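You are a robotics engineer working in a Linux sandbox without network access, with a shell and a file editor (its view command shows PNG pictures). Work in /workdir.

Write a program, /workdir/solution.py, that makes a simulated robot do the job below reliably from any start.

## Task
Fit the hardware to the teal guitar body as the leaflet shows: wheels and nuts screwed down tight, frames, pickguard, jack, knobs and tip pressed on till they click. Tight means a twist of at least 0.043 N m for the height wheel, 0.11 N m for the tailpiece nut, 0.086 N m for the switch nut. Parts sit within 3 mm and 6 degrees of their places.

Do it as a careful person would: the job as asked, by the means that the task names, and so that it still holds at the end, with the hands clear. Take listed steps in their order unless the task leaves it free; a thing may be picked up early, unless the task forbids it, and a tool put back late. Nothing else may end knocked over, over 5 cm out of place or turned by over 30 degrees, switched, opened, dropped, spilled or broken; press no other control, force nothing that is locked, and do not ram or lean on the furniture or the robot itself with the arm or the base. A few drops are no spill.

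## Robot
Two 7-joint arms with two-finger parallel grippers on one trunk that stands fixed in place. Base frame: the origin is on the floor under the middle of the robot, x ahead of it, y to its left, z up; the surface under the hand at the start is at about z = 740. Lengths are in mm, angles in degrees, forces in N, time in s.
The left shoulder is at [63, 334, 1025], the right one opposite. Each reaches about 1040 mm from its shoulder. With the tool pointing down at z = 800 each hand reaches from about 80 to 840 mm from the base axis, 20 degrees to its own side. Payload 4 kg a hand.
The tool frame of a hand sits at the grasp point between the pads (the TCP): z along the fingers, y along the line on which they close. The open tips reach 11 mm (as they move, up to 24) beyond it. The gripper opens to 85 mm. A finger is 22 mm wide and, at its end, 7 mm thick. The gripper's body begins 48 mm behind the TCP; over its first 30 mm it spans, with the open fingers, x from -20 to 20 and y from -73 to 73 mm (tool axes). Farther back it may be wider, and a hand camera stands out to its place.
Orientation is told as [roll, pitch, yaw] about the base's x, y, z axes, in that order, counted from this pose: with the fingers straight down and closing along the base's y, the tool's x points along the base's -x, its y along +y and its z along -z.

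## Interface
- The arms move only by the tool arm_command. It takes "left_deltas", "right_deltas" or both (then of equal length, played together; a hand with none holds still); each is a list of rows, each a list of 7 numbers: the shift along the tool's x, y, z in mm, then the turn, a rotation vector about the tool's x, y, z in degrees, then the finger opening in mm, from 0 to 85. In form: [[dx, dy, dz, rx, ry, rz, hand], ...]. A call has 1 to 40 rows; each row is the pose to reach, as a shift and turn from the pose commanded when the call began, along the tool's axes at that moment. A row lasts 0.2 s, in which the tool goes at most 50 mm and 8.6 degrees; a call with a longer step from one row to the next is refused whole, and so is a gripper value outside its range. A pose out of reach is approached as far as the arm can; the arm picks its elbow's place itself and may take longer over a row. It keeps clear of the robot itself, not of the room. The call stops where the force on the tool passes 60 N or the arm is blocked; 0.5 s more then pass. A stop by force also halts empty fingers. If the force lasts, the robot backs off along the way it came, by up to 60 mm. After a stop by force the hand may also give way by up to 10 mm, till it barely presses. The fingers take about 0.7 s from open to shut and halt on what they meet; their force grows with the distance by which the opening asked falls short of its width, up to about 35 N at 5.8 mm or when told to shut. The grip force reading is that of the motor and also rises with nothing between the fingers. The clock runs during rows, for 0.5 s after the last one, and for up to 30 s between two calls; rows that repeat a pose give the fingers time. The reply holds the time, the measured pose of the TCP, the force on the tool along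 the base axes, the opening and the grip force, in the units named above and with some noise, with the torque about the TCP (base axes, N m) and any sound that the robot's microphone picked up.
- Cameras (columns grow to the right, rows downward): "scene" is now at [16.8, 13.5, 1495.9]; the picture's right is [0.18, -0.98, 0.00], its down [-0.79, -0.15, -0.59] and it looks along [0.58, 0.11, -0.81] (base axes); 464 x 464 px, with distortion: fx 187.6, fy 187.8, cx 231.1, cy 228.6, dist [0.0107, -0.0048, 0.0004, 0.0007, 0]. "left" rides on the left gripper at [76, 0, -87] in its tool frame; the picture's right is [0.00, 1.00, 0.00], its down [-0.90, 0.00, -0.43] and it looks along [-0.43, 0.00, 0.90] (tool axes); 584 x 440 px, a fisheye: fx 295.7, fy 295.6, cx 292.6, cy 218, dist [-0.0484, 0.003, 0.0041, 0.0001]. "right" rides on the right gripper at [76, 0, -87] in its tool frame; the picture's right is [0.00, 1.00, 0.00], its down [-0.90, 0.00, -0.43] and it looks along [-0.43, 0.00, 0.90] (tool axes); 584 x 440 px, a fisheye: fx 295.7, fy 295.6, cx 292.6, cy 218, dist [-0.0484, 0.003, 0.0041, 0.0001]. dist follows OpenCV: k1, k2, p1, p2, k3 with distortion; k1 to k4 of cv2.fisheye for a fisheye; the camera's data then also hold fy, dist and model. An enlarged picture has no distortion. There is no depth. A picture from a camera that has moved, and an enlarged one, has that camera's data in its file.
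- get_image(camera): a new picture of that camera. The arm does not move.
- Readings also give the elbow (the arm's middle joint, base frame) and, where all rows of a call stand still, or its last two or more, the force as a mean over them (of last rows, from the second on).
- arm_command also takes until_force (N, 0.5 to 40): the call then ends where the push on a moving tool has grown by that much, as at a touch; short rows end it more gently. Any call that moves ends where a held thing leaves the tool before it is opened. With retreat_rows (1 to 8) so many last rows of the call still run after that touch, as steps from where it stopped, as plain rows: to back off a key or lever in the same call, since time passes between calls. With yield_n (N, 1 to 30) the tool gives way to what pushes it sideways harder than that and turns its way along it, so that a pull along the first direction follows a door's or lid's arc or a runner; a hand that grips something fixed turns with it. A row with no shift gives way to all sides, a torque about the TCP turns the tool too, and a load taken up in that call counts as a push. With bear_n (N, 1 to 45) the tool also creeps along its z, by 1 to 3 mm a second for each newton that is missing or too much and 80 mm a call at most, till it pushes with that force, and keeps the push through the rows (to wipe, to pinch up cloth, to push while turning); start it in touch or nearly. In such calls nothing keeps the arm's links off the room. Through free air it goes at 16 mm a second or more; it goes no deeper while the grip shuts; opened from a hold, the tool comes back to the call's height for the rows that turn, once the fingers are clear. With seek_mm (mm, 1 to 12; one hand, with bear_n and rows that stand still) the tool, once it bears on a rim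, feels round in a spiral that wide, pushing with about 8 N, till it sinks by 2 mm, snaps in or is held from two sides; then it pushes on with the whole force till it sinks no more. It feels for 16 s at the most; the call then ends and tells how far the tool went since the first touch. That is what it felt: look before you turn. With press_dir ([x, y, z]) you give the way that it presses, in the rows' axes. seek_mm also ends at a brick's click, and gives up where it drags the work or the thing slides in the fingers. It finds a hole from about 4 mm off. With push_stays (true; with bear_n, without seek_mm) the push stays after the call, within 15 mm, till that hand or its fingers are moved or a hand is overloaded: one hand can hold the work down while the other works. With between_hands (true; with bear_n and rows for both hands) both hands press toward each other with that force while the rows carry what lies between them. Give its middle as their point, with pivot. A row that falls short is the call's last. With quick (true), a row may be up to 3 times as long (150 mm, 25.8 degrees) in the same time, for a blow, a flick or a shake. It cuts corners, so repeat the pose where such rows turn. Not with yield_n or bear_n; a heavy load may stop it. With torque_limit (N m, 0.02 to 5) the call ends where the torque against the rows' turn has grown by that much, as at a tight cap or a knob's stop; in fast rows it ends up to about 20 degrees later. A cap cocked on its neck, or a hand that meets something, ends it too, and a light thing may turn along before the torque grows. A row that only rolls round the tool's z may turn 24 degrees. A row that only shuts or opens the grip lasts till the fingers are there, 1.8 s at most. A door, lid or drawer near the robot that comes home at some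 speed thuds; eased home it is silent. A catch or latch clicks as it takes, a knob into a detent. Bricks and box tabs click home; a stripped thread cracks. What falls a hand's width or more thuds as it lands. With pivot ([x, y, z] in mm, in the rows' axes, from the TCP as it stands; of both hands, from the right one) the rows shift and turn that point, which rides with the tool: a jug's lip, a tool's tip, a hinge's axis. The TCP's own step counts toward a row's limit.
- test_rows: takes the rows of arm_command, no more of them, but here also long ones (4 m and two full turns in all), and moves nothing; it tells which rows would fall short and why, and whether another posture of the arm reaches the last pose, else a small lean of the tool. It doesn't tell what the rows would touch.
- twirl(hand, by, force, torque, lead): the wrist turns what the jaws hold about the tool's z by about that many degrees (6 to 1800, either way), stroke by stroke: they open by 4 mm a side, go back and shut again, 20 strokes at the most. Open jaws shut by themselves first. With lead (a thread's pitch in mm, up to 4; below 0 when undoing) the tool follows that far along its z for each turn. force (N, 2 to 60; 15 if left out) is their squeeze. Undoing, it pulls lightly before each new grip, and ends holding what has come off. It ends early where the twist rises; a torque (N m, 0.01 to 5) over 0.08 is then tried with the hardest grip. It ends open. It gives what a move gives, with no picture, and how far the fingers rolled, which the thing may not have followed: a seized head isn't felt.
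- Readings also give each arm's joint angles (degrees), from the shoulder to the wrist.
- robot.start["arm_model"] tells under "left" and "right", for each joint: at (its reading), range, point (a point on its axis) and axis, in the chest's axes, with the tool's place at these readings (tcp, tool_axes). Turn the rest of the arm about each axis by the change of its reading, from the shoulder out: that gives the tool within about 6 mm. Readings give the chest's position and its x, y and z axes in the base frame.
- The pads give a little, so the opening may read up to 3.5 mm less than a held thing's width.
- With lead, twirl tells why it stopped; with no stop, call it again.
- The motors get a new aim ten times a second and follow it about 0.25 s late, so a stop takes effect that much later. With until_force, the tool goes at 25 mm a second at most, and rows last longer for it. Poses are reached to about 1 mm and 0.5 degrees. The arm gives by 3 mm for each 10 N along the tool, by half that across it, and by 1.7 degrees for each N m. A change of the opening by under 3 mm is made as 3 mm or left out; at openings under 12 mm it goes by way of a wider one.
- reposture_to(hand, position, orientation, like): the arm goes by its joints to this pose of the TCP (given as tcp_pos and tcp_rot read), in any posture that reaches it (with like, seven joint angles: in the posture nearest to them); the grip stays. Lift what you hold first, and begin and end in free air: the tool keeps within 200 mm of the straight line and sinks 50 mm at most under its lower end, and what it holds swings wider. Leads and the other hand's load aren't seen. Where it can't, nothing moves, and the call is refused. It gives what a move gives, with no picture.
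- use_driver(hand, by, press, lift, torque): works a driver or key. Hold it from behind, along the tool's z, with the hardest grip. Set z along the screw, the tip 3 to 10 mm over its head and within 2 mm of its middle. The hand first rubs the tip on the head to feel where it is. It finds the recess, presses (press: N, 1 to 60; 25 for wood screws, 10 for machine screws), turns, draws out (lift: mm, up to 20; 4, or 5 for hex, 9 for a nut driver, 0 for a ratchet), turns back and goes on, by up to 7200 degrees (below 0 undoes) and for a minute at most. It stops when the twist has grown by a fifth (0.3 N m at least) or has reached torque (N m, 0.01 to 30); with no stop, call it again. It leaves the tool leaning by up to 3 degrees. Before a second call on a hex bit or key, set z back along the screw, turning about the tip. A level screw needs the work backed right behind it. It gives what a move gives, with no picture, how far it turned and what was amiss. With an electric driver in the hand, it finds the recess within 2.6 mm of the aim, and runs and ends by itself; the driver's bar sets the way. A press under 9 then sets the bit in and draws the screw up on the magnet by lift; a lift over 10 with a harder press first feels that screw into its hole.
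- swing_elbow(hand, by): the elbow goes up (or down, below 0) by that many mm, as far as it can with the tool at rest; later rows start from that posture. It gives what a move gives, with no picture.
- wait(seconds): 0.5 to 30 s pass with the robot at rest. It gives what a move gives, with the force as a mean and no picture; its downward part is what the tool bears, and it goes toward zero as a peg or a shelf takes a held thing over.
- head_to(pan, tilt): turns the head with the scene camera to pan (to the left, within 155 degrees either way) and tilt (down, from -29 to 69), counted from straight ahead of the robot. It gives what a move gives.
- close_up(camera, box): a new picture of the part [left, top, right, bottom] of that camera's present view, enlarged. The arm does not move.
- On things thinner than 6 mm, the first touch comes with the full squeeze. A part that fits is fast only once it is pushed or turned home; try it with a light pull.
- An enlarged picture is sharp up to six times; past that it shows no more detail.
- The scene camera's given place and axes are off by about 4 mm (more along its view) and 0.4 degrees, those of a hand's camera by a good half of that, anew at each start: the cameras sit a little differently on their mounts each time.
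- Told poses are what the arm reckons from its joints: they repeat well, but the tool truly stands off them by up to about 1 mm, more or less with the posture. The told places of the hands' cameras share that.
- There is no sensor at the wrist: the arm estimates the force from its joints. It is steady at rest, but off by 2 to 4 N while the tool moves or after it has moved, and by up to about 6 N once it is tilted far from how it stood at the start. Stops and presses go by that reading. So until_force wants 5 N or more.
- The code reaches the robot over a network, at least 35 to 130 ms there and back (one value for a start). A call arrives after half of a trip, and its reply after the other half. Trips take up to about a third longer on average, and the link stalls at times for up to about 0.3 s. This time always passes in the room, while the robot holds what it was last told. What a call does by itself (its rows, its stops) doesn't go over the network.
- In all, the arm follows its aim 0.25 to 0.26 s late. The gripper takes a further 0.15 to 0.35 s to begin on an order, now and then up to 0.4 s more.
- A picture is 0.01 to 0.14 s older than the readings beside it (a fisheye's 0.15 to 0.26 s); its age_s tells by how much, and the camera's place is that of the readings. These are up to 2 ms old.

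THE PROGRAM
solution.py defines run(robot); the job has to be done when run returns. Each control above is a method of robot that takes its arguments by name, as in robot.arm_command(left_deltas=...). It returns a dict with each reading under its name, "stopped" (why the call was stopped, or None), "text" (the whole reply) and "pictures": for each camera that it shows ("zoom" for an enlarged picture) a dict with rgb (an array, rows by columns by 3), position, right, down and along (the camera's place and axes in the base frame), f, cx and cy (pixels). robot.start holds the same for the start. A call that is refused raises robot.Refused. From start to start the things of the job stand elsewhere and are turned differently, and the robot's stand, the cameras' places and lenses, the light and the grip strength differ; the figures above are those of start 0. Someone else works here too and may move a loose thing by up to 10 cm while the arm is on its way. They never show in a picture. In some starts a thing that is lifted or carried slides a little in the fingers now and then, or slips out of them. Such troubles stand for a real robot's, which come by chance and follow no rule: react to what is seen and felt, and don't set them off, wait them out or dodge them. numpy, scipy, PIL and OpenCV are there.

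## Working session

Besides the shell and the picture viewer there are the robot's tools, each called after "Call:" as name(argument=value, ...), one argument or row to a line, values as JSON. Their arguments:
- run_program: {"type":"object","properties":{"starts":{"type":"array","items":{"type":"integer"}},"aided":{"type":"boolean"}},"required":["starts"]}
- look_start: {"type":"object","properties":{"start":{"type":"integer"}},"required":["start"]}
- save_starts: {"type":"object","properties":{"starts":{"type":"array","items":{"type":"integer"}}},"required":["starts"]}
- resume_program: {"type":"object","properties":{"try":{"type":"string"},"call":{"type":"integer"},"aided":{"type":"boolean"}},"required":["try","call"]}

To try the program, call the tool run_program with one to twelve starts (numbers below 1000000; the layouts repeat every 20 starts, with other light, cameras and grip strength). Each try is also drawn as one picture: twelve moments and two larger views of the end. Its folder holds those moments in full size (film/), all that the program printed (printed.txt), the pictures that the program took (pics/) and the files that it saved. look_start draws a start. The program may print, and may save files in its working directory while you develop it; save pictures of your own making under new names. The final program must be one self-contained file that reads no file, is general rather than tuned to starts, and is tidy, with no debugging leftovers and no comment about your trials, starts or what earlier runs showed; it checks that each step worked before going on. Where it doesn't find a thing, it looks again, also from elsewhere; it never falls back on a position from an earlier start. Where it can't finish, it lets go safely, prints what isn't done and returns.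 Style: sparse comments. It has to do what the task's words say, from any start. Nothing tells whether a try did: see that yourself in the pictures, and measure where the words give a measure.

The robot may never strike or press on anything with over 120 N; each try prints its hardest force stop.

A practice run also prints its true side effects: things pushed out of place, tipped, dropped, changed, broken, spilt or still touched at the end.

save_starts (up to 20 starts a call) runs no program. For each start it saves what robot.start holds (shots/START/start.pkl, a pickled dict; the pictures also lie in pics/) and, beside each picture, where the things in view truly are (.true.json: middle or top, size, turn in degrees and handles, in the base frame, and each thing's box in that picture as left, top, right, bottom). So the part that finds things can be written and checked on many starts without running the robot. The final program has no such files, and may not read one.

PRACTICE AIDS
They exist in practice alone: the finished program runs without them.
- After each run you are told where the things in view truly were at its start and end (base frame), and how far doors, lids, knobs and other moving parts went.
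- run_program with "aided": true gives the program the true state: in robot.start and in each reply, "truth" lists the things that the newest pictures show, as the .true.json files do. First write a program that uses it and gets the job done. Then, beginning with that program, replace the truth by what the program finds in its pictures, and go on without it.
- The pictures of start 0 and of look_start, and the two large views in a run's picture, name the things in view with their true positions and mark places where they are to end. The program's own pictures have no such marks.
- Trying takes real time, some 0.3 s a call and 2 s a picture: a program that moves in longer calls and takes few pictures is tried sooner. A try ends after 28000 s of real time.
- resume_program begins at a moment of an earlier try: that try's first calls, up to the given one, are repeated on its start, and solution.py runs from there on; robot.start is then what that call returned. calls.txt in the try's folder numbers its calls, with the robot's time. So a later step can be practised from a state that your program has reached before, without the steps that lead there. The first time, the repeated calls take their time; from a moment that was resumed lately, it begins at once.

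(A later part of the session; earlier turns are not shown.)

Call:
run_program(
  starts=[0,1,2,3],
  aided=true,
)

```text
start 0: the program ran to its end; ended at 101 s after 100 calls; force stops 0; side effects: none; picture: runs/009_start0/film.png
truly, at the start (base frame, mm): cream pickup middle [462.0, -229.0, 753.0], turned -96.0 degrees; black pickup middle [444.0, -316.0, 753.0], turned -84.0 degrees; guitar bridge middle [613.0, 358.0, 747.0], turned -91.0 degrees; tailpiece middle [621.0, 493.0, 748.0], turned 108.0 degrees; control plate middle [723.0, 450.0, 753.0], turned -79.0 degrees; switch ring middle [721.0, -400.0, 753.0], turned -97.0 degrees; pickup frame middle [642.0, -227.0, 744.0], turned -104.0 degrees; pickup frame middle [647.0, -310.0, 744.0], turned -99.0 degrees; height wheel middle [505.0, 376.0, 744.0], turned 58.0 degrees; tailpiece nut middle [435.0, 623.0, 747.0], turned -80.0 degrees; height wheel middle [765.0, 323.0, 744.0], turned 90.0 degrees; tailpiece nut middle [576.0, 557.0, 747.0], turned -78.0 degrees; gold dome knob middle [441.0, 389.0, 749.0], turned 102.0 degrees; gold dome knob middle [491.0, 487.0, 749.0], turned 94.0 degrees; gold dome knob middle [527.0, 561.0, 749.0], turned 73.0 degrees; gold dome knob middle [541.0, 327.0, 749.0], turned 147.0 degrees
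truly, at the end (base frame, mm): cream pickup middle [462.0, -229.0, 753.0], turned -96.0 degrees; black pickup middle [444.0, -316.0, 753.0], turned -84.0 degrees; guitar bridge middle [613.0, 358.0, 747.0], turned -91.0 degrees; tailpiece middle [621.0, 493.0, 748.0], turned 108.0 degrees; control plate middle [723.0, 450.0, 753.0], turned -79.0 degrees; switch ring middle [721.0, -400.0, 753.0], turned -97.0 degrees; pickup frame middle [642.0, -227.0, 744.0], turned -104.0 degrees; pickup frame middle [647.0, -310.0, 744.0], turned -99.0 degrees; height wheel middle [505.0, 376.0, 744.0], turned 58.0 degrees; tailpiece nut middle [435.0, 623.0, 747.0], turned -80.0 degrees; height wheel middle [765.0, 323.0, 744.0], turned 90.0 degrees; tailpiece nut middle [576.0, 557.0, 747.0], turned -78.0 degrees; gold dome knob middle [441.0, 389.0, 749.0], turned 102.0 degrees; gold dome knob middle [491.0, 487.0, 749.0], turned 94.0 degrees; gold dome knob middle [527.0, 561.0, 749.0], turned 73.0 degrees; gold dome knob middle [541.0, 327.0, 749.0], turned 147.0 degrees
truly, parts that move: blue card box right back ear turns from 90 (shut) to 0 (open) degrees: 0 at the start, 0 to 0 on the way, 0 at the end; blue card box right lid wing turns from 90 (shut) to 0 (open) degrees: 0 at the start, 0 to 0 on the way, 0 at the end
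solution.py:595: RuntimeWarning: invalid value encountered in arccos
  c=np.degrees(np.arccos(-d[2]))+0.03*abs(arm.polar(f)[3]-arm.polar(arm.frame)[3])+0.2*abs(t)+(0.3*abs(wrap(yaw,180)) if far else 0)

start 1: the program ran to its end; ended at 100 s after 102 calls; force stops 0; side effects: none; picture: runs/009_start1/film.png
truly, at the start (base frame, mm): cream pickup middle [382.0, -163.0, 753.0], turned 17.0 degrees; black pickup middle [422.0, -289.0, 753.0], turned 85.0 degrees; guitar bridge middle [398.0, 530.0, 747.0], turned 119.0 degrees; tailpiece middle [569.0, 462.0, 748.0], turned -4.0 degrees; control plate middle [641.0, 501.0, 753.0], turned -105.0 degrees; switch ring middle [765.0, -245.0, 753.0], turned -127.0 degrees; pickup frame middle [858.0, -148.0, 744.0], turned -109.0 degrees; pickup frame middle [553.0, -182.0, 744.0], turned -117.0 degrees; height wheel middle [384.0, 383.0, 744.0], turned -93.0 degrees; tailpiece nut middle [450.0, 612.0, 747.0], turned 21.0 degrees; height wheel middle [526.0, 458.0, 744.0], turned 136.0 degrees; tailpiece nut middle [446.0, 417.0, 747.0], turned -5.0 degrees; gold dome knob middle [352.0, 143.0, 749.0], turned 48.0 degrees; gold dome knob middle [738.0, 539.0, 749.0], turned -1.0 degrees; gold dome knob middle [508.0, 373.0, 749.0], turned -39.0 degrees; gold dome knob middle [496.0, 530.0, 749.0], turned -70.0 degrees
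truly, at the end (base frame, mm): black pickup middle [422.0, -289.0, 753.0], turned 85.0 degrees; guitar bridge middle [398.0, 530.0, 747.0], turned 119.0 degrees; tailpiece middle [569.0, 462.0, 748.0], turned -4.0 degrees; control plate middle [641.0, 501.0, 753.0], turned -105.0 degrees; switch ring middle [765.0, -245.0, 753.0], turned -127.0 degrees; pickup frame middle [858.0, -148.0, 744.0], turned -109.0 degrees; pickup frame middle [553.0, -182.0, 744.0], turned -117.0 degrees; height wheel middle [384.0, 383.0, 744.0], turned -93.0 degrees; tailpiece nut middle [450.0, 612.0, 747.0], turned 21.0 degrees; height wheel middle [526.0, 458.0, 744.0], turned 136.0 degrees; tailpiece nut middle [446.0, 417.0, 747.0], turned -5.0 degrees; gold dome knob middle [352.0, 143.0, 749.0], turned 48.0 degrees; gold dome knob middle [508.0, 373.0, 749.0], turned -39.0 degrees; gold dome knob middle [496.0, 530.0, 749.0], turned -70.0 degrees; output jack middle [591.0, -315.0, 751.0], turned -28.0 degrees; pickguard middle [669.0, -215.0, 753.0], turned -87.0 degrees
truly, parts that move: blue card box right lid wing turns from 90 (shut) to 0 (open) degrees: 0 at the start, 0 to 0 on the way, 0 at the end; blue card box right back ear turns from 90 (shut) to 0 (open) degrees: 0 at the start, 0 to 0 on the way, 0 at the end; blue card box right side turns from 90 (shut) to 0 (open) degrees: -0 at the start, -0 to -0 on the way, -0 at the end
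solution.py:595: RuntimeWarning: invalid value encountered in arccos
  c=np.degrees(np.arccos(-d[2]))+0.03*abs(arm.polar(f)[3]-arm.polar(arm.frame)[3])+0.2*abs(t)+(0.3*abs(wrap(yaw,180)) if far else 0)

start 2: the program ran to its end; ended at 92 s after 97 calls; force stops 0; side effects: none; picture: runs/009_start2/film.png
truly, at the start (base frame, mm): cream pickup middle [394.0, -153.0, 753.0], turned 103.0 degrees; black pickup middle [314.0, -163.0, 753.0], turned 163.0 degrees; guitar bridge middle [427.0, 664.0, 747.0], turned 69.0 degrees; tailpiece middle [454.0, 434.0, 748.0], turned -89.0 degrees; control plate middle [623.0, 504.0, 753.0], turned -79.0 degrees; switch ring middle [652.0, -286.0, 753.0], turned -58.0 degrees; pickup frame middle [542.0, -153.0, 744.0], turned 168.0 degrees; pickup frame middle [502.0, -285.0, 744.0], turned -168.0 degrees; height wheel middle [388.0, 532.0, 744.0], turned 175.0 degrees; tailpiece nut middle [826.0, 481.0, 747.0], turned -49.0 degrees; height wheel middle [332.0, 560.0, 744.0], turned -41.0 degrees; tailpiece nut middle [343.0, 495.0, 747.0], turned -35.0 degrees; gold dome knob middle [556.0, 632.0, 749.0], turned 133.0 degrees; gold dome knob middle [307.0, 333.0, 749.0], turned -11.0 degrees; gold dome knob middle [422.0, 479.0, 749.0], turned 112.0 degrees; gold dome knob middle [484.0, 593.0, 749.0], turned 31.0 degrees
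truly, at the end (base frame, mm): guitar bridge middle [427.0, 664.0, 747.0], turned 69.0 degrees; tailpiece middle [454.0, 434.0, 748.0], turned -89.0 degrees; control plate middle [623.0, 504.0, 753.0], turned -79.0 degrees; switch ring middle [652.0, -286.0, 753.0], turned -58.0 degrees; pickup frame middle [502.0, -285.0, 744.0], turned -168.0 degrees; height wheel middle [388.0, 532.0, 744.0], turned 175.0 degrees; tailpiece nut middle [826.0, 481.0, 747.0], turned -49.0 degrees; height wheel middle [332.0, 560.0, 744.0], turned -41.0 degrees; tailpiece nut middle [343.0, 495.0, 747.0], turned -35.0 degrees; gold dome knob middle [556.0, 632.0, 749.0], turned 133.0 degrees; gold dome knob middle [307.0, 333.0, 749.0], turned -11.0 degrees; gold dome knob middle [422.0, 479.0, 749.0], turned 112.0 degrees; gold dome knob middle [484.0, 593.0, 749.0], turned 31.0 degrees; switch tip middle [569.0, -256.0, 749.0], turned 173.0 degrees; output jack middle [409.0, -245.0, 751.0], turned -167.0 degrees; pickguard middle [671.0, -176.0, 753.0], turned -100.0 degrees
truly, parts that move: blue card box right lid wing turns from 90 (shut) to 0 (open) degrees: 0 at the start, 0 to 0 on the way, 0 at the end; blue card box right back ear turns from 90 (shut) to 0 (open) degrees: 0 at the start, 0 to 0 on the way, 0 at the end
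solution.py:595: RuntimeWarning: invalid value encountered in arccos
  c=np.degrees(np.arccos(-d[2]))+0.03*abs(arm.polar(f)[3]-arm.polar(arm.frame)[3])+0.2*abs(t)+(0.3*abs(wrap(yaw,180)) if far else 0)

start 3: the program ran to its end; ended at 107 s after 101 calls; force stops 0; side effects: none; picture: runs/009_start3/film.png
truly, at the start (base frame, mm): cream pickup middle [480.0, -395.0, 753.0], turned 135.0 degrees; black pickup middle [337.0, -293.0, 753.0], turned 63.0 degrees; guitar bridge middle [374.0, 490.0, 747.0], turned 69.0 degrees; tailpiece middle [419.0, 352.0, 748.0], turned 79.0 degrees; control plate middle [581.0, 397.0, 753.0], turned -93.0 degrees; switch ring middle [560.0, -381.0, 753.0], turned -78.0 degrees; pickup frame middle [461.0, -233.0, 744.0], turned -78.0 degrees; pickup frame middle [445.0, -315.0, 744.0], turned -96.0 degrees; height wheel middle [315.0, 572.0, 744.0], turned -128.0 degrees; tailpiece nut middle [514.0, 595.0, 747.0], turned -146.0 degrees; height wheel middle [258.0, 483.0, 744.0], turned -81.0 degrees; tailpiece nut middle [512.0, 341.0, 747.0], turned 155.0 degrees; gold dome knob middle [295.0, 333.0, 749.0], turned 122.0 degrees; gold dome knob middle [482.0, 539.0, 749.0], turned 152.0 degrees; gold dome knob middle [293.0, 619.0, 749.0], turned 76.0 degrees; gold dome knob middle [515.0, 424.0, 749.0], turned 103.0 degrees
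truly, at the end (base frame, mm): cream pickup middle [480.0, -395.0, 753.0], turned 135.0 degrees; black pickup middle [337.0, -293.0, 753.0], turned 63.0 degrees; guitar bridge middle [374.0, 490.0, 747.0], turned 69.0 degrees; tailpiece middle [419.0, 352.0, 748.0], turned 79.0 degrees; control plate middle [581.0, 397.0, 753.0], turned -93.0 degrees; switch ring middle [560.0, -381.0, 753.0], turned -78.0 degrees; pickup frame middle [461.0, -233.0, 744.0], turned -78.0 degrees; pickup frame middle [445.0, -315.0, 744.0], turned -96.0 degrees; height wheel middle [315.0, 572.0, 744.0], turned -128.0 degrees; tailpiece nut middle [514.0, 595.0, 747.0], turned -146.0 degrees; height wheel middle [258.0, 483.0, 744.0], turned -81.0 degrees; tailpiece nut middle [512.0, 341.0, 747.0], turned 155.0 degrees; gold dome knob middle [295.0, 333.0, 749.0], turned 122.0 degrees; gold dome knob middle [482.0, 539.0, 749.0], turned 152.0 degrees; gold dome knob middle [293.0, 619.0, 749.0], turned 76.0 degrees; gold dome knob middle [515.0, 424.0, 749.0], turned 103.0 degrees
truly, parts that move: blue card box right lid wing turns from 90 (shut) to 0 (open) degrees: 0 at the start, 0 to 0 on the way, 0 at the end; blue card box right back ear turns from 90 (shut) to 0 (open) degrees: 0 at the start, 0 to 0 on the way, 0 at the end; blue card box right side turns from 90 (shut) to 0 (open) degrees: -0 at the start, -0 to -0 on the way, -0 at the end
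solution.py:595: RuntimeWarning: invalid value encountered in arccos
  c=np.degrees(np.arccos(-d[2]))+0.03*abs(arm.polar(f)[3]-arm.polar(arm.frame)[3])+0.2*abs(t)+(0.3*abs(wrap(yaw,180)) if far else 0)
```

```bash
cd /workdir/runs; ls; grep cal */log.txt; df -h /workdir | tail -1; du -sh /workdir/runs/*3
```

```text
002_start1
003_start0
004_start0
005_start0
006_start0
007_start0
008_start0
009_start0
009_start1
009_start2
009_start3
009_start0/log.txt:cal True [-1.6   0.11  2.46] [-0.02  0.01  0.07]
009_start0/log.txt:recal True [-0.04 -0.03  0.07] [0.01 0.01 0.02]
009_start0/log.txt:cal True [-2.74 -1.25  1.6 ] [ 0.02  0.   -0.07]
009_start0/log.txt:recal True [-0.05 -0.02 -0.06] [-0.03  0.01  0.03]
009_start1/log.txt:cal True [ 1.04  0.33 -0.97] [-0.07  0.02  0.06]
009_start1/log.txt:recal True [-0.02 -0.    0.2 ] [ 0.01  0.02 -0.04]
009_start1/log.txt:cal True [ 0.12 -1.81 -4.55] [0.03 0.   0.01]
009_start1/log.txt:recal True [-0.03 -0.01  0.03] [0.03 0.   0.01]
009_start2/log.txt:cal True [ 2.31  1.23 -2.02] [-0.03  0.02  0.01]
009_start2/log.txt:recal True [-0.02 -0.01  0.09] [-0.02  0.02 -0.  ]
009_start2/log.txt:cal True [ 1.73 -0.33  0.67] [-0.03  0.02  0.05]
009_start2/log.txt:recal True [ 0.01 -0.01  0.02] [0.   0.02 0.01]
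009_start3/log.txt:cal True [-0.13 -1.2   0.8 ] [-0.04  0.02  0.07]
009_start3/log.txt:recal True [ 0.05  0.01 -0.02] [-0.01  0.02  0.02]
009_start3/log.txt:cal True [0.97 0.21 2.01] [ 0.05  0.   -0.06]
009_start3/log.txt:recal True [-0.03 -0.01  0.  ] [0.   0.01 0.02]
/dev/vda        252G  1.9G   80G   3% /
54M	/workdir/runs/009_start3
```

```bash
cd /workdir; ls; ls dev; ls runs
```

```text
dev
pics
runs
shots
solution.py
start0
M_left.pkl
M_right.pkl
ba.py
ba2.py
base.py
bodies.pkl
cal0.pkl
dbg.py
dims.py
e1.py
e2.py
e3.py
e4.py
p1_vision.py
p2_models.py
p3_arm.py
rec.py
rz.py
t.py
truth0.pkl
002_start1
003_start0
004_start0
005_start0
006_start0
007_start0
008_start0
009_start0
009_start1
009_start2
009_start3
```

```bash
cd /workdir/dev; cat p1_vision.py
```

```text
"""Fits the hardware to the teal guitar body, step by step as the leaflet shows."""
import cv2
import numpy as np
from scipy.spatial.transform import Rotation

# ---------------------------------------------------------------- geometry

FLIP = np.diag([-1.0, 1.0, -1.0])
UP = np.array([0.0, 0.0, 1.0])


def turn(vector):
    return Rotation.from_rotvec(vector, degrees=True).as_matrix()


def turn_of(matrix):
    return Rotation.from_matrix(matrix[:3, :3]).as_rotvec(degrees=True)


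def pose(place=(0, 0, 0), yaw=0.0, axes=None):
    result = np.eye(4)
    result[:3, :3] = turn([0, 0, yaw]) if axes is None else axes
    result[:3, 3] = place
    return result


def inverse(frame):
    return pose(-frame[:3, :3].T @ frame[:3, 3], axes=frame[:3, :3].T)


def carry(frame, points):
    return np.asarray(points, float) @ frame[:3, :3].T + frame[:3, 3]


def raised(frame, by):
    return pose([0, 0, by]) @ frame


def yaw_of(frame):
    return np.degrees(np.arctan2(frame[1, 0] - frame[0, 1], frame[0, 0] + frame[1, 1]))


def tilt_of(frame):
    return np.degrees(np.arccos(np.clip(frame[2, 2], -1, 1)))


def wrap(angle, period=360.0):
    return (angle + period / 2) % period - period / 2


def norm(vectors):
    return np.linalg.norm(vectors, axis=-1)


def unit(vectors):
    return vectors / (norm(vectors)[..., None] + 1e-12)


def heading(angle):
    return np.stack([np.cos(np.radians(angle)), np.sin(np.radians(angle))], -1)


def at_height(points, z):
    points = np.asarray(points, float)
    return np.concatenate([points, np.full_like(points[..., :1], z)], -1)


def circle(radius, at=(0, 0)):
    return radius * heading(np.arange(0, 360, 7.5)) + at


def oblong(length, width, radius=0.0, at=(0, 0)):
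    corners = np.array([[1, 1], [-1, 1], [-1, -1], [1, -1]]) * [length / 2 - radius, width / 2 - radius]
    if not radius:
        return corners + at
    return np.vstack([c + radius * heading(90 * i + np.linspace(1, 89, 8)) for i, c in enumerate(corners)]) + at


class Shape:
    """Edges to look for, and the convex blocks that may hide edges."""

    def __init__(self):
        self.points, self.tangents = np.zeros((0, 3)), np.zeros((0, 3))
        self.blocks, self.barrels = [], []

    def add(self, points, tangents):
        self.points = np.vstack([self.points, points])
        self.tangents = np.vstack([self.tangents, np.broadcast_to(tangents, np.shape(points))])
        return self

    def line(self, a, b, count):
        return self.add(np.linspace(a, b, count), unit(np.subtract(b, a)))

    def rim(self, outline, z):
        sides = np.roll(outline, -1, 0) - outline
        ends = np.cumsum(norm(sides))
        count = int(np.clip(5 * np.sqrt(ends[-1]), 8, 160))
        along = (np.arange(count) + 0.5) * ends[-1] / count
        i = np.searchsorted(ends, along)
        points = outline[i] + sides[i] - unit(sides[i]) * (ends[i] - along)[:, None]
        return self.add(at_height(points, z), at_height(unit(sides[i]), 0))

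    def block(self, outline, bottom, top):
        outline = outline[::max(1, len(outline) // 16)] if len(outline) > 32 else outline
        normals = unit(np.roll(outline, -1, 0) - outline) @ [[0, -1], [1, 0]]
        planes = np.vstack([at_height(normals, 0), UP, -UP])
        limits = np.r_[(normals * outline).sum(1), top, -bottom] - 0.1
        corners = np.vstack([at_height(outline, bottom), at_height(outline, top)])
        self.blocks.append((planes, limits, corners))
        return self

    def slab(self, outline, bottom, top):
        return self.block(outline, bottom, top).rim(outline, bottom).rim(outline, top)

    def drum(self, radius, bottom, top, at=(0, 0)):
        if top - bottom > 3:
            self.barrels.append((np.array(at, float), radius, bottom, top))
        return self.slab(circle(radius, at), bottom, top)

    def hides(self, points, eye):
        hidden = np.zeros(len(points), bool)
        rays = unit(eye - points)
        for planes, limits, corners in self.blocks:
            middle = corners.mean(0)
            near = np.flatnonzero(norm(np.cross(middle - points, rays)) < norm(corners - middle).max())
            rate = rays[near] @ planes.T
            crossing = (limits - points[near] @ planes.T) / np.where(abs(rate) < 1e-9, 1e-9, rate)
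            enter = np.where(rate <= -1e-9, crossing, 0).max(1, initial=0)
            leave = np.where(rate > -1e-9, crossing, np.inf).min(1, initial=np.inf)
            hidden[near] |= (enter < leave) & (enter < norm(eye - points[near]))
        return hidden

    def edges(self, eye):
        points, tangents = [self.points], [self.tangents]
        for at, radius, bottom, top in self.barrels:
            to_eye = eye[:2] - at
            if norm(to_eye) > 3 * radius:
                count = int((top - bottom) * norm(to_eye) / (eye[2] - top))
                spread = np.degrees(np.arccos(radius / norm(to_eye)))
                for side in (-spread, spread):
                    spot = at + radius * heading(np.degrees(np.arctan2(to_eye[1], to_eye[0])) + side)
                    points.append(np.linspace([*spot, bottom + 1], [*spot, top - 1], np.clip(abs(count), 0, 14)))
                    tangents.append(np.tile(UP, (len(points[-1]), 1)))
        points, tangents = np.vstack(points), np.vstack(tangents)
        seen = ~self.hides(points, eye)
        return points[seen], tangents[seen]

    def corners(self):
        return np.vstack([block[2] for block in self.blocks])


# ---------------------------------------------------------------- pictures

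def project(picture, camera, points):
    local = carry(inverse(camera), points)
    if picture.get("model") == "fisheye":
        off = norm(local[..., :2]) + 1e-9
        angle = np.arctan2(off, local[..., 2])
        bent = angle * np.polyval([*picture["dist"][::-1], 1], angle ** 2)
        flat = local[..., :2] * (bent / off)[..., None]
    else:
        flat = local[..., :2] / np.maximum(local[..., 2:], 1e-3)
    return flat * [picture["f"], picture.get("fy", picture["f"])] + [picture["cx"], picture["cy"]]


def told_camera(picture):
    return pose(picture["position"], axes=np.array([picture[k] for k in ("right", "down", "along")]).T)


class Plan:
    """A picture redrawn on a level plane: rows run along x, columns along y."""

    def __init__(self, picture, camera, middle, half, grain, blockers=()):
        self.eye, self.z, self.grain, self.blockers = camera[:3, 3], middle[2], float(grain), list(blockers)
        self.origin = np.asarray(middle[:2]) - half
        rows, columns = (np.broadcast_to(half, 2) * 2 / grain).astype(int)
        rgb = picture["rgb"]
        shrink = norm(np.diff(project(picture, camera, [middle, np.add(middle, [0, grain, 0])]), axis=0))[0]
        if shrink > 1.3:
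            rgb = cv2.GaussianBlur(rgb, (0, 0), min(0.4 * shrink, 5))
        cells = np.moveaxis(np.mgrid[:rows, :columns], 0, -1)
        source = project(picture, camera, self.spot(cells)).clip(-9, 9999).astype(np.float32)
        self.rgb = cv2.remap(rgb, source, None, cv2.INTER_LINEAR, borderMode=cv2.BORDER_REPLICATE)
        self.valid = ((source > 2) & (source < np.array(rgb.shape[1::-1]) - 3)).all(-1)
        level = np.log(self.rgb.astype(np.float32) + 14)
        mix = np.float32([[0.33, 0.34, 0.33], [1.2, -1.2, 0], [0, 1.0, -1.0]])
        self.tone = cv2.GaussianBlur(cv2.transform(level, mix), (0, 0), 0.9)
        self.slopes = [cv2.Sobel(self.tone, -1, *order, scale=0.125) for order in ((0, 1), (1, 0))]
        self.maps = {}

    def spot(self, cells, z=None):
        points = at_height(self.origin + np.asarray(cells) * self.grain, self.z)
        return points if z is None else self.eye + (points - self.eye) * (z - self.eye[2]) / (self.z - self.eye[2])

    def cell(self, points):
        rays = points - self.eye
        return (self.eye[:2] + rays[..., :2] * (self.z - self.eye[2]) / rays[..., 2:] - self.origin) / self.grain

    def sample(self, image, cells):
        return cv2.remap(image, np.float32(cells[..., ::-1]), None, cv2.INTER_LINEAR)

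    def shows(self, points):
        cells = self.cell(points).round().astype(int)
        seen = ((cells >= 2) & (cells < np.array(self.valid.shape) - 2)).all(1)
        seen[seen] = self.valid[tuple(cells[seen].T)]
        for shape, frame in self.blockers:
            back = inverse(frame)
            seen &= ~shape.hides(carry(back, points), carry(back, self.eye))
        return seen

    def edges(self, shape, frame):
        points, tangents = shape.edges(carry(inverse(frame), self.eye))
        seen = self.shows(carry(frame, points))
        return points[seen], tangents[seen]

    def normals(self, frame, points, tangents):
        cells = self.cell(carry(frame, points))
        return cells, unit(self.cell(carry(frame, points + 0.1 * tangents)) - cells) @ [[0, -1], [1, 0]]

    def edge_maps(self, stride):
        if stride not in self.maps:
            a, b = self.slopes
            aa, ab, bb = (cv2.blur((p * q).sum(-1), (3, 3)) for p, q in ((a, a), (a, b), (b, b)))
            across = [np.sqrt(abs(c * c * aa + 2 * c * s * ab + s * s * bb))
                      for c, s in np.float32(heading(np.arange(8) * 22.5))]
            floor = 1.5 * np.median(across[0][self.valid]) if self.valid.any() else 0
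            kernel = np.ones((stride | 1, stride | 1), np.uint8)
            sharp = [np.maximum(across[k] - 0.7 * across[k - 4] - floor, 0) * self.valid for k in range(8)]
            self.maps[stride] = np.array([cv2.dilate(e / (e + 0.025), kernel) for e in sharp])
        return self.maps[stride]

    def scan(self, shape, frames, reach, step):
        """The best (score, frame) among the frames, each shifted level by up to reach."""
        stride = max(1, round(step / self.grain))
        count = int(np.ceil(reach / self.grain / stride))
        pad = count * stride
        maps = np.pad(self.edge_maps(stride), ((0, 0), (pad, pad), (pad, pad)))
        best = (0.0, frames[0])
        for frame in frames:
            points, tangents = self.edges(shape, frame)
            if len(points) < 12:
                continue
            cells, normals = self.normals(frame, points, tangents)
            kinds = np.round(np.arctan2(normals[:, 1], normals[:, 0]) * 8 / np.pi).astype(int) % 8
            total = np.zeros((2 * count + 1,) * 2, np.float32)
            for kind, (i, j) in zip(kinds, cells.round().astype(int)):
                total += maps[kind, i:i + 2 * pad + 1:stride, j:j + 2 * pad + 1:stride]
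            if total.max() / len(points) > best[0]:
                shift = (np.array(np.unravel_index(total.argmax(), total.shape)) - count) * stride * self.grain
                shift *= (self.eye[2] - carry(frame, points)[:, 2].mean()) / (self.eye[2] - self.z)
                best = (total.max() / len(points), pose([*shift, 0]) @ frame)
        return best

    def nearest_edges(self, cells, normals, span):
        span = max(span / self.grain, 2.0)
        offsets = np.arange(-np.ceil(span) - 1, np.ceil(span) + 1.1, 0.5)
        across = 0
        for aside in (-1.5, 0, 1.5):
            line = (cells + aside * normals[:, ::-1] * [1, -1])[:, None] + offsets[:, None] * normals[:, None]
            across = across + sum(self.sample(self.slopes[k], line) * normals[:, k, None, None] for k in (0, 1)) / 3
        strength = norm(across)
        before, here, after = strength[:, :-2], strength[:, 1:-1], strength[:, 2:]
        clear = here ** 2 / (here ** 2 + 0.02 ** 2)
        merit = clear * here ** 0.3 * (here > before) * (here >= after) * np.exp(-(offsets[1:-1] / span) ** 2)
        pick = (np.arange(len(cells)), merit.argmax(1))
        bend = np.minimum(before[pick] - 2 * here[pick] + after[pick], -1e-9)
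        found = offsets[1:-1][pick[1]] + np.clip(0.25 * (before[pick] - after[pick]) / bend, -0.5, 0.5)
        return found * self.grain, clear[pick] * (merit[pick] > 0)


def fit(sights, frame, slack, spans=(1.5, 1.0, 0.6, 0.4, 0.3), about=(0, 0, 0), prior=None):
    """Moves the frame till the edges of each (plan, shape) lie on the picture's; gives (frame, support)."""
    pivot, unpivot = pose(about), pose(-np.array(about, float))
    prior = frame if prior is None else prior
    stiffness = np.diag(1 / np.maximum(slack, 1e-4) ** 2)
    edges = [(plan, *plan.edges(shape, frame)) for plan, shape in sights]
    edges = [edge for edge in edges if len(edge[1])]
    if sum(len(edge[1]) for edge in edges) < 10:
        return frame, 0.0
    for span in spans:
        rows, gaps, weights = [], [], []
        for plan, points, tangents in edges:
            cells, normals = plan.normals(frame, points, tangents)
            gap, weight = plan.nearest_edges(cells, normals, span)
            rate = np.stack([((plan.cell(carry(frame, points + 0.1 * axis)) - cells) * normals).sum(1)
                             for axis in np.eye(3)], 1) * 10 * plan.grain
            rows.append(np.hstack([rate, np.radians(np.cross(points - about, rate))]))
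            gaps.append(gap)
            weights.append(weight)
        rows, gaps, weights = np.vstack(rows), np.concatenate(gaps), np.concatenate(weights)
        strayed = unpivot @ inverse(prior) @ frame @ pivot
        strayed = np.r_[strayed[:3, 3], turn_of(strayed)]
        change = np.zeros(6)
        scale = max(0.4 * span, 0.6 * edges[0][0].grain)
        for _ in range(5):
            trust = weights / (1 + ((gaps - rows @ change) / scale) ** 2) ** 2 / 0.4 ** 2
            change = np.linalg.solve(rows.T * trust @ rows + stiffness, rows.T @ (trust * gaps) - stiffness @ strayed)
        frame = frame @ pivot @ pose(change[:3], axes=turn(change[3:])) @ unpivot
    return frame, float(np.mean(weights * (abs(gaps - rows @ change) < 2 * scale)))
```

```bash
cd /workdir/dev; cat p2_models.py; cat p3_arm.py
```

```text
# ---------------------------------------------------------------- the kit
# A part's frame sits at the middle of its foot, x along its length. The body's frame sits on its
# top face between the bridge posts, y toward the tail. A hand's frame has z up and the camera behind.

BODY_HEIGHT = 47.0
OUTLINE = np.array([
    (-114, 169), (-134, 153), (-143, 139), (-151, 117), (-154, 91), (-154, 53), (-150, 22), (-125, -57),
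    (-124, -89), (-127, -155), (-125, -174), (-120, -188), (-112, -198), (-105, -200), (-69, -190),
    (-49, -190), (-42, -196), (-37, -208), (-30, -215), (28, -216), (43, -207), (63, -207), (102, -227),
    (114, -226), (126, -211), (131, -188), (127, -137), (116, -81), (116, -54), (122, -27), (148, 43),
    (152, 74), (148, 113), (137, 139), (126, 153), (106, 168), (75, 181), (52, 185), (20, 187),
    (-54, 185), (-89, 179)], float)
GUARD_OUTLINE = np.array([(59.7, 11.7), (48.4, 25.1), (20.1, 28.1), (-36.2, 21.6), (-57.4, 10.4), (-64.2, -7),
                          (-60, -26.8), (61.7, -26.8)])
POSTS = [(-37, 0), (37, 0)]
STUDS = [(-41, 50), (41, 50)]
SHAFTS = [(-103, 9.5 + 44 * k) for k in range(4)]
CAVITIES = [(0, -50), (0, -136)]
GUARD_PINS = [(-78, -67), (-78, -142)]
JACK_HOLE = (75, 128)
SWITCH = (88, -147)


def body_shape():
    shape = Shape().rim(circle(7.15, JACK_HOLE), 0)
    for spots, collar, shoulder, bevel, radius, top, taper in (
            (POSTS, 6, 2, 0.5, 2, 25, 1.5), (STUDS, 8, 3, 0.5, 4, 19, 1.5),
            (GUARD_PINS, 6, 6, 0.4, 2, 11, 1), ([SWITCH], 6, 10, 0.9, 2, 24, 1)):
        for at in spots:
            shape.drum(collar, 0, shoulder - 1.3 * bevel, at).rim(circle(collar - bevel, at), shoulder)
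            shape.drum(radius, shoulder, top - taper, at).rim(circle(radius - 1, at), top)
    for at in SHAFTS:
        shape.drum(3, 0, 13, at).rim(circle(2, at), 14)
    for at in CAVITIES:
        shape.rim(oblong(69.1, 37.1, 0, at), 0)
    for side in (-28, 28):
        shape.line([side, -170, 0], [side, -208, 0], 14)
    return shape.line([-25, -168, 0], [25, -168, 0], 18)


def tailpiece_shape():
    shape = Shape().slab(oblong(103.6, 19.8, 9.9), 0, 4.8).block(oblong(58, 17.5, 2), 4.8, 14.5)
    for x in (-41, 41):
        shape.rim(circle(4.4, (x, 0)), 4.9)
    return shape.rim(oblong(58.6, 17.6, 2), 14)


def bridge_shape():
    shape = Shape().slab(oblong(88, 14.6, 7.3), 0, 9.7)
    for x in (-37, 37):
        shape.rim(circle(2.5, (x, 0)), 9.9)
    for k in range(6):
        saddle = oblong(8.2, 2.4, 0, ((k - 2.5) * 10.3, 0))
        shape.block(saddle, 9.7, 13.5).rim(saddle, 13.5)
    return shape


def pickup_shape():
    shape = Shape().slab(oblong(65.6, 35.4, 3), 0, 1.5)
    for y in (-9, 9):
        coil = oblong(68, 17.6, 8.8, (0, y))
        shape.block(coil, 1.5, 25).rim(coil, 24.9)
        for k in range(6):
            shape.rim(circle(2.2, ((k - 2.5) * 10.2, y)), 25.3)
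    return shape


def frame_shape():
    shape = Shape()
    for z in (0, 7.7):
        shape.rim(oblong(89, 45.7, 3), z).rim(oblong(69.8, 37.4), z)
    for side in (-1, 1):
        shape.block(oblong(87, 4.2, 0, (0, side * 20.8)), 0, 7.7).block(oblong(9.6, 44, 0, (side * 39.7, 0)), 0, 7.7)
    return shape


def holed(outline, thickness, radius, holes):
    shape = Shape().slab(outline, 0, thickness)
    for x in holes:
        shape.rim(circle(radius, (x, 0)), thickness)
    return shape


def tip_depth(opening):
    return 24.1 - 57 * (1 - np.sqrt(1 - ((opening - 12) / 114) ** 2))


def gripper_shape(opening):
    shape, tip = Shape(), -tip_depth(opening)
    for side in (-1, 1):
        pad, seam, back = (side * (opening / 2 + out) for out in (0, 1.55, 6.6))
        shape.line([-11, seam, tip + 3.3], [-11, back - side, tip + 3.3], 16)
        shape.line([-11, seam, tip + 37.2], [-11, back - side, tip + 37.2], 8)
        shape.line([-11, back, tip + 5], [-11, back, tip + 35], 16)
        shape.line([-11, seam, tip + 5], [-11, seam, tip + 35], 16)
        shape.line([10.9, pad, tip + 5], [10.9, pad, tip + 25], 12)
        shape.line([-7, pad, tip], [7, pad, tip], 10)
        shape.block(oblong(22, 7, 0, (0, pad + side * 3.5)), tip, tip + 38)
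        shape.block(oblong(16, 15, 0, (0, pad + side * 7.5)), tip + 6, tip + 38)
        shape.block(oblong(40, 30, 0, (0, pad + side * 15)), tip + 36, 50)
    return shape.block(oblong(40, 146), 36, 80).block(oblong(76, 90), 56, 200)


class Kind:
    def __init__(self, name, shape, width, height, period, grip, rest=0.0):
        self.name, self.shape, self.width, self.height = name, shape, width, height
        self.period = period  # the turn after which it looks the same, 0 if round
        self.grip = grip  # height of the fingertips over its foot
        self.rest = rest  # height of the stand that it comes on
        self.radius = norm(shape.corners()[:, :2]).max()
        self.hull = cv2.convexHull(np.float32(shape.corners()[:, :2]))[:, 0].astype(float)


BODY = body_shape()
TAILPIECE = Kind("tailpiece", tailpiece_shape(), 20, 16, 180, 1.5)
BRIDGE = Kind("bridge", bridge_shape(), 15, 14, 180, 2)
CREAM = Kind("cream pickup", pickup_shape(), 36, 25.5, 180, 16)
BLACK = Kind("black pickup", pickup_shape(), 36, 25.5, 180, 16)
FRAME = Kind("pickup frame", frame_shape(), 46, 8, 180, 2)
PLATE = Kind("control plate", holed(oblong(166, 32, 16), 2, 3.3, (-66, -22, 22, 66)), 32, 2, 180, -2, 12)
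GUARD = Kind("pickguard", holed(GUARD_OUTLINE, 2.8, 2.3, (-37.5, 37.5)), 54, 3, 360, -3, 12)
RING = Kind("switch ring", holed(circle(16.6), 1.8, 6.4, [0]), 33, 2, 0, -2, 12)
WHEEL = Kind("height wheel", Shape().drum(8.4, 0, 7.8).rim(circle(2.3), 8), 17, 8, 0, 1.5)
NUT = Kind("tailpiece nut", Shape().drum(8.85, 0, 10).rim(circle(7), 13).block(circle(7), 10, 13), 18, 14, 0, 2)
KNOB = Kind("knob", Shape().drum(9.4, 0, 15), 19, 19, 0, 4)
SWITCH_NUT = Kind("switch nut", Shape().drum(9.35, 0, 7.8).rim(circle(6.3), 8), 19, 8, 0, 1.5)
TIP = Kind("switch tip", Shape().drum(5.5, 0, 14).rim(circle(4), 17).block(circle(4), 14, 17), 11, 18, 0, 5)
JACK = Kind("jack", Shape().drum(6.8, 0, 11).drum(12.3, 11, 13).drum(7.8, 13, 21.6).rim(circle(3.3), 21.6),
            16, 22, 0, 14.5)


# ---------------------------------------------------------------- the arms

class Setback(Exception):
    """A step did not go as planned."""


def attitude(yaw, lean=(0, 0)):
    """A hand's axes, its fingers leaning from the vertical toward the level vector lean (degrees)."""
    return turn([lean[1], -lean[0], 0]) @ turn([0, 0, yaw])


def lean_of(frame):
    vector = turn_of(frame[:3, :3] @ turn([0, 0, -yaw_of(frame)]))
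    return np.array([-vector[1], vector[0]])


def between(start, goal, step=40.0, angle=7.0):
    spin = turn_of(inverse(start) @ goal)
    count = int(max(1, np.ceil(norm(goal[:3, 3] - start[:3, 3]) / step), np.ceil(norm(spin) / angle)))
    return [pose(start[:3, 3] + (goal[:3, 3] - start[:3, 3]) * k / count, axes=start[:3, :3] @ turn(spin * k / count))
            for k in range(1, count + 1)]


class Arm:
    WRIST = 310.0

    def __init__(self, robot, side):
        self.robot, self.side, self.sign = robot, side, 1 if side == "left" else -1
        joints = robot.start["arm_model"][side]["point"]
        self.shoulder = np.add(robot.start["chest position"], [*joints[0][:2], joints[1][2]])
        self.opening, self.heard = 85.0, ""
        self.note(robot.start)
        self.lens = robot.start["pictures"][side]
        self.mount = inverse(self.frame) @ told_camera(self.lens)

    def note(self, reply):
        read = {key[len(self.side) + 1:]: value for key, value in reply.items() if key.startswith(self.side + "_")}
        self.frame = pose(read["tcp_pos"], axes=Rotation.from_euler("xyz", read["tcp_rot"], degrees=True).as_matrix())
        self.width, self.force, self.roll = read["gripper_width"], np.array(read["wrist_force"]), read["joint angles"][6]
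        self.heard += reply["text"].lower()
        return reply

    def send(self, frames, opening=None, **options):
        self.opening = self.opening if opening is None else float(np.clip(opening, 0, 85))
        steps = [inverse(self.frame) @ frame for frame in frames]
        rows = [[*(FLIP @ step[:3, 3]).tolist(), *(FLIP @ turn_of(step)).tolist(), self.opening] for step in steps]
        return self.note(self.robot.arm_command(**{self.side + "_deltas": rows}, **options))

    def follow(self, frames, opening=None):
        while frames:
            turned = np.cumsum([norm(turn_of(inverse(a) @ b)) for a, b in zip([self.frame] + frames, frames)])
            count = min(38, np.searchsorted(turned, 160))
            reply = self.send(between(self.frame, frames[0], 48, 8.4)[:-1] + frames[:count], opening)
            if reply["stopped"] or norm(self.frame[:3, 3] - frames[count - 1][:3, 3]) > 12:
                raise Setback(f"the {self.side} arm fell short ({reply['stopped'] or 'out of reach'})")
            frames = frames[count:]

    def move(self, goal, opening=None, step=40.0):
        self.follow(between(self.frame, goal, step) + [goal], opening)

    def settle(self, goal, within=0.3):
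        for _ in range(4):
            miss = inverse(self.frame) @ goal
            if norm(miss[:3, 3]) < within and norm(turn_of(miss)) < within:
                break
            self.move(goal)

    def fingers(self, opening):
        self.send([self.frame] * 3, opening)

    def rest(self):
        return self.note(self.robot.wait(seconds=0.5))

    def polar(self, frame):
        """Bearing and distance from the shoulder, height, the wrist's roll (0 to 360) and the lean."""
        out = frame[:2, 3] - self.shoulder[:2]
        bearing = np.degrees(np.arctan2(out[1], out[0]))
        return np.array([bearing, norm(out), frame[2, 3], (yaw_of(frame) - bearing) % 360, *lean_of(frame)])

    def outward(self, place):
        return unit(np.asarray(place[:2]) - self.shoulder[:2])

    def stretch(self, frame):
        return norm(carry(frame, [0, 0, self.WRIST]) - self.shoulder)

    def reaches(self, frame, spare=0.0):
        return 262 + spare < self.stretch(frame) < 724 - spare and 20 < self.polar(frame)[3] < 340

    def route(self, start, goal):
        """An arc round the shoulder, on which the wrist does not roll through its stop."""
        first, last = self.polar(start), self.polar(goal)
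        by_joint = 180 - self.sign * self.roll
        first[3] = by_joint + wrap(first[3] - by_joint)
        change = last - first
        length = norm([np.radians(change[0]) * max(first[1], last[1]), change[1], change[2]])
        count = int(max(length / 45, np.hypot(change[0] + change[3], norm(change[4:])) / 7.8)) + 1
        return [pose([*(self.shoulder[:2] + distance * heading(bearing)), z], axes=attitude(bearing + roll, lean))
                for bearing, distance, z, roll, *lean in np.linspace(first, last, count + 1)[1:]]

    def picture(self, points=None):
        if points is None:
            return self.robot.get_image(camera=self.side)["pictures"][self.side]
        size = np.array(self.lens["rgb"].shape[1::-1])
        spots = project(self.lens, self.frame @ self.mount, points).clip(0, size)
        half = min(max(np.ptp(spots, axis=0).max() / 2, 44), size[1] / 2)
        middle = np.clip((spots.min(0) + spots.max(0)) / 2, half, size - half)
        box = [int(edge) for edge in (*(middle - half), *(middle + half))]
        return self.robot.close_up(camera=self.side, box=box)["pictures"]["zoom"]

    def look(self, middle, half, grain, blockers=(), zoom=True):
        corners = at_height(oblong(*np.broadcast_to(half, 2) * 2, 0, middle[:2]), middle[2])
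        return Plan(self.picture(corners if zoom else None), self.frame @ self.mount, np.array(middle, float), half,
                    grain, [(gripper_shape(self.width), self.frame), *blockers])

    def calibrate(self):
        """Finds how the camera sits on the hand from where it sees the open fingers."""
        fingers, sights = gripper_shape(85.3), []
        for y in (-52, 52):
            middle = np.array([10.0, y, -10])
            picture = self.picture(carry(self.frame, middle + [[-30, -26, 0], [30, 26, 0], [-30, 26, 0], [30, -26, 0]]))
            sights.append((Plan(picture, self.mount, middle, 36, 0.12), fingers))
        guesses = [plan.scan(fingers, [pose([0, 0, z]) for z in (-4, 0, 4)], 12, 0.5)[1] for plan, _ in sights]
        found, support = max((fit(sights, guess, [5, 5, 5, 0.15, 0.15, 0.15], (2.5, 1.5, 1, 0.6, 0.4, 0.3, 0.3),
                                  prior=pose()) for guess in guesses + [pose()]), key=lambda result: result[1])
        if support > 0.6:
            self.mount = inverse(found) @ self.mount
        return support > 0.6
```

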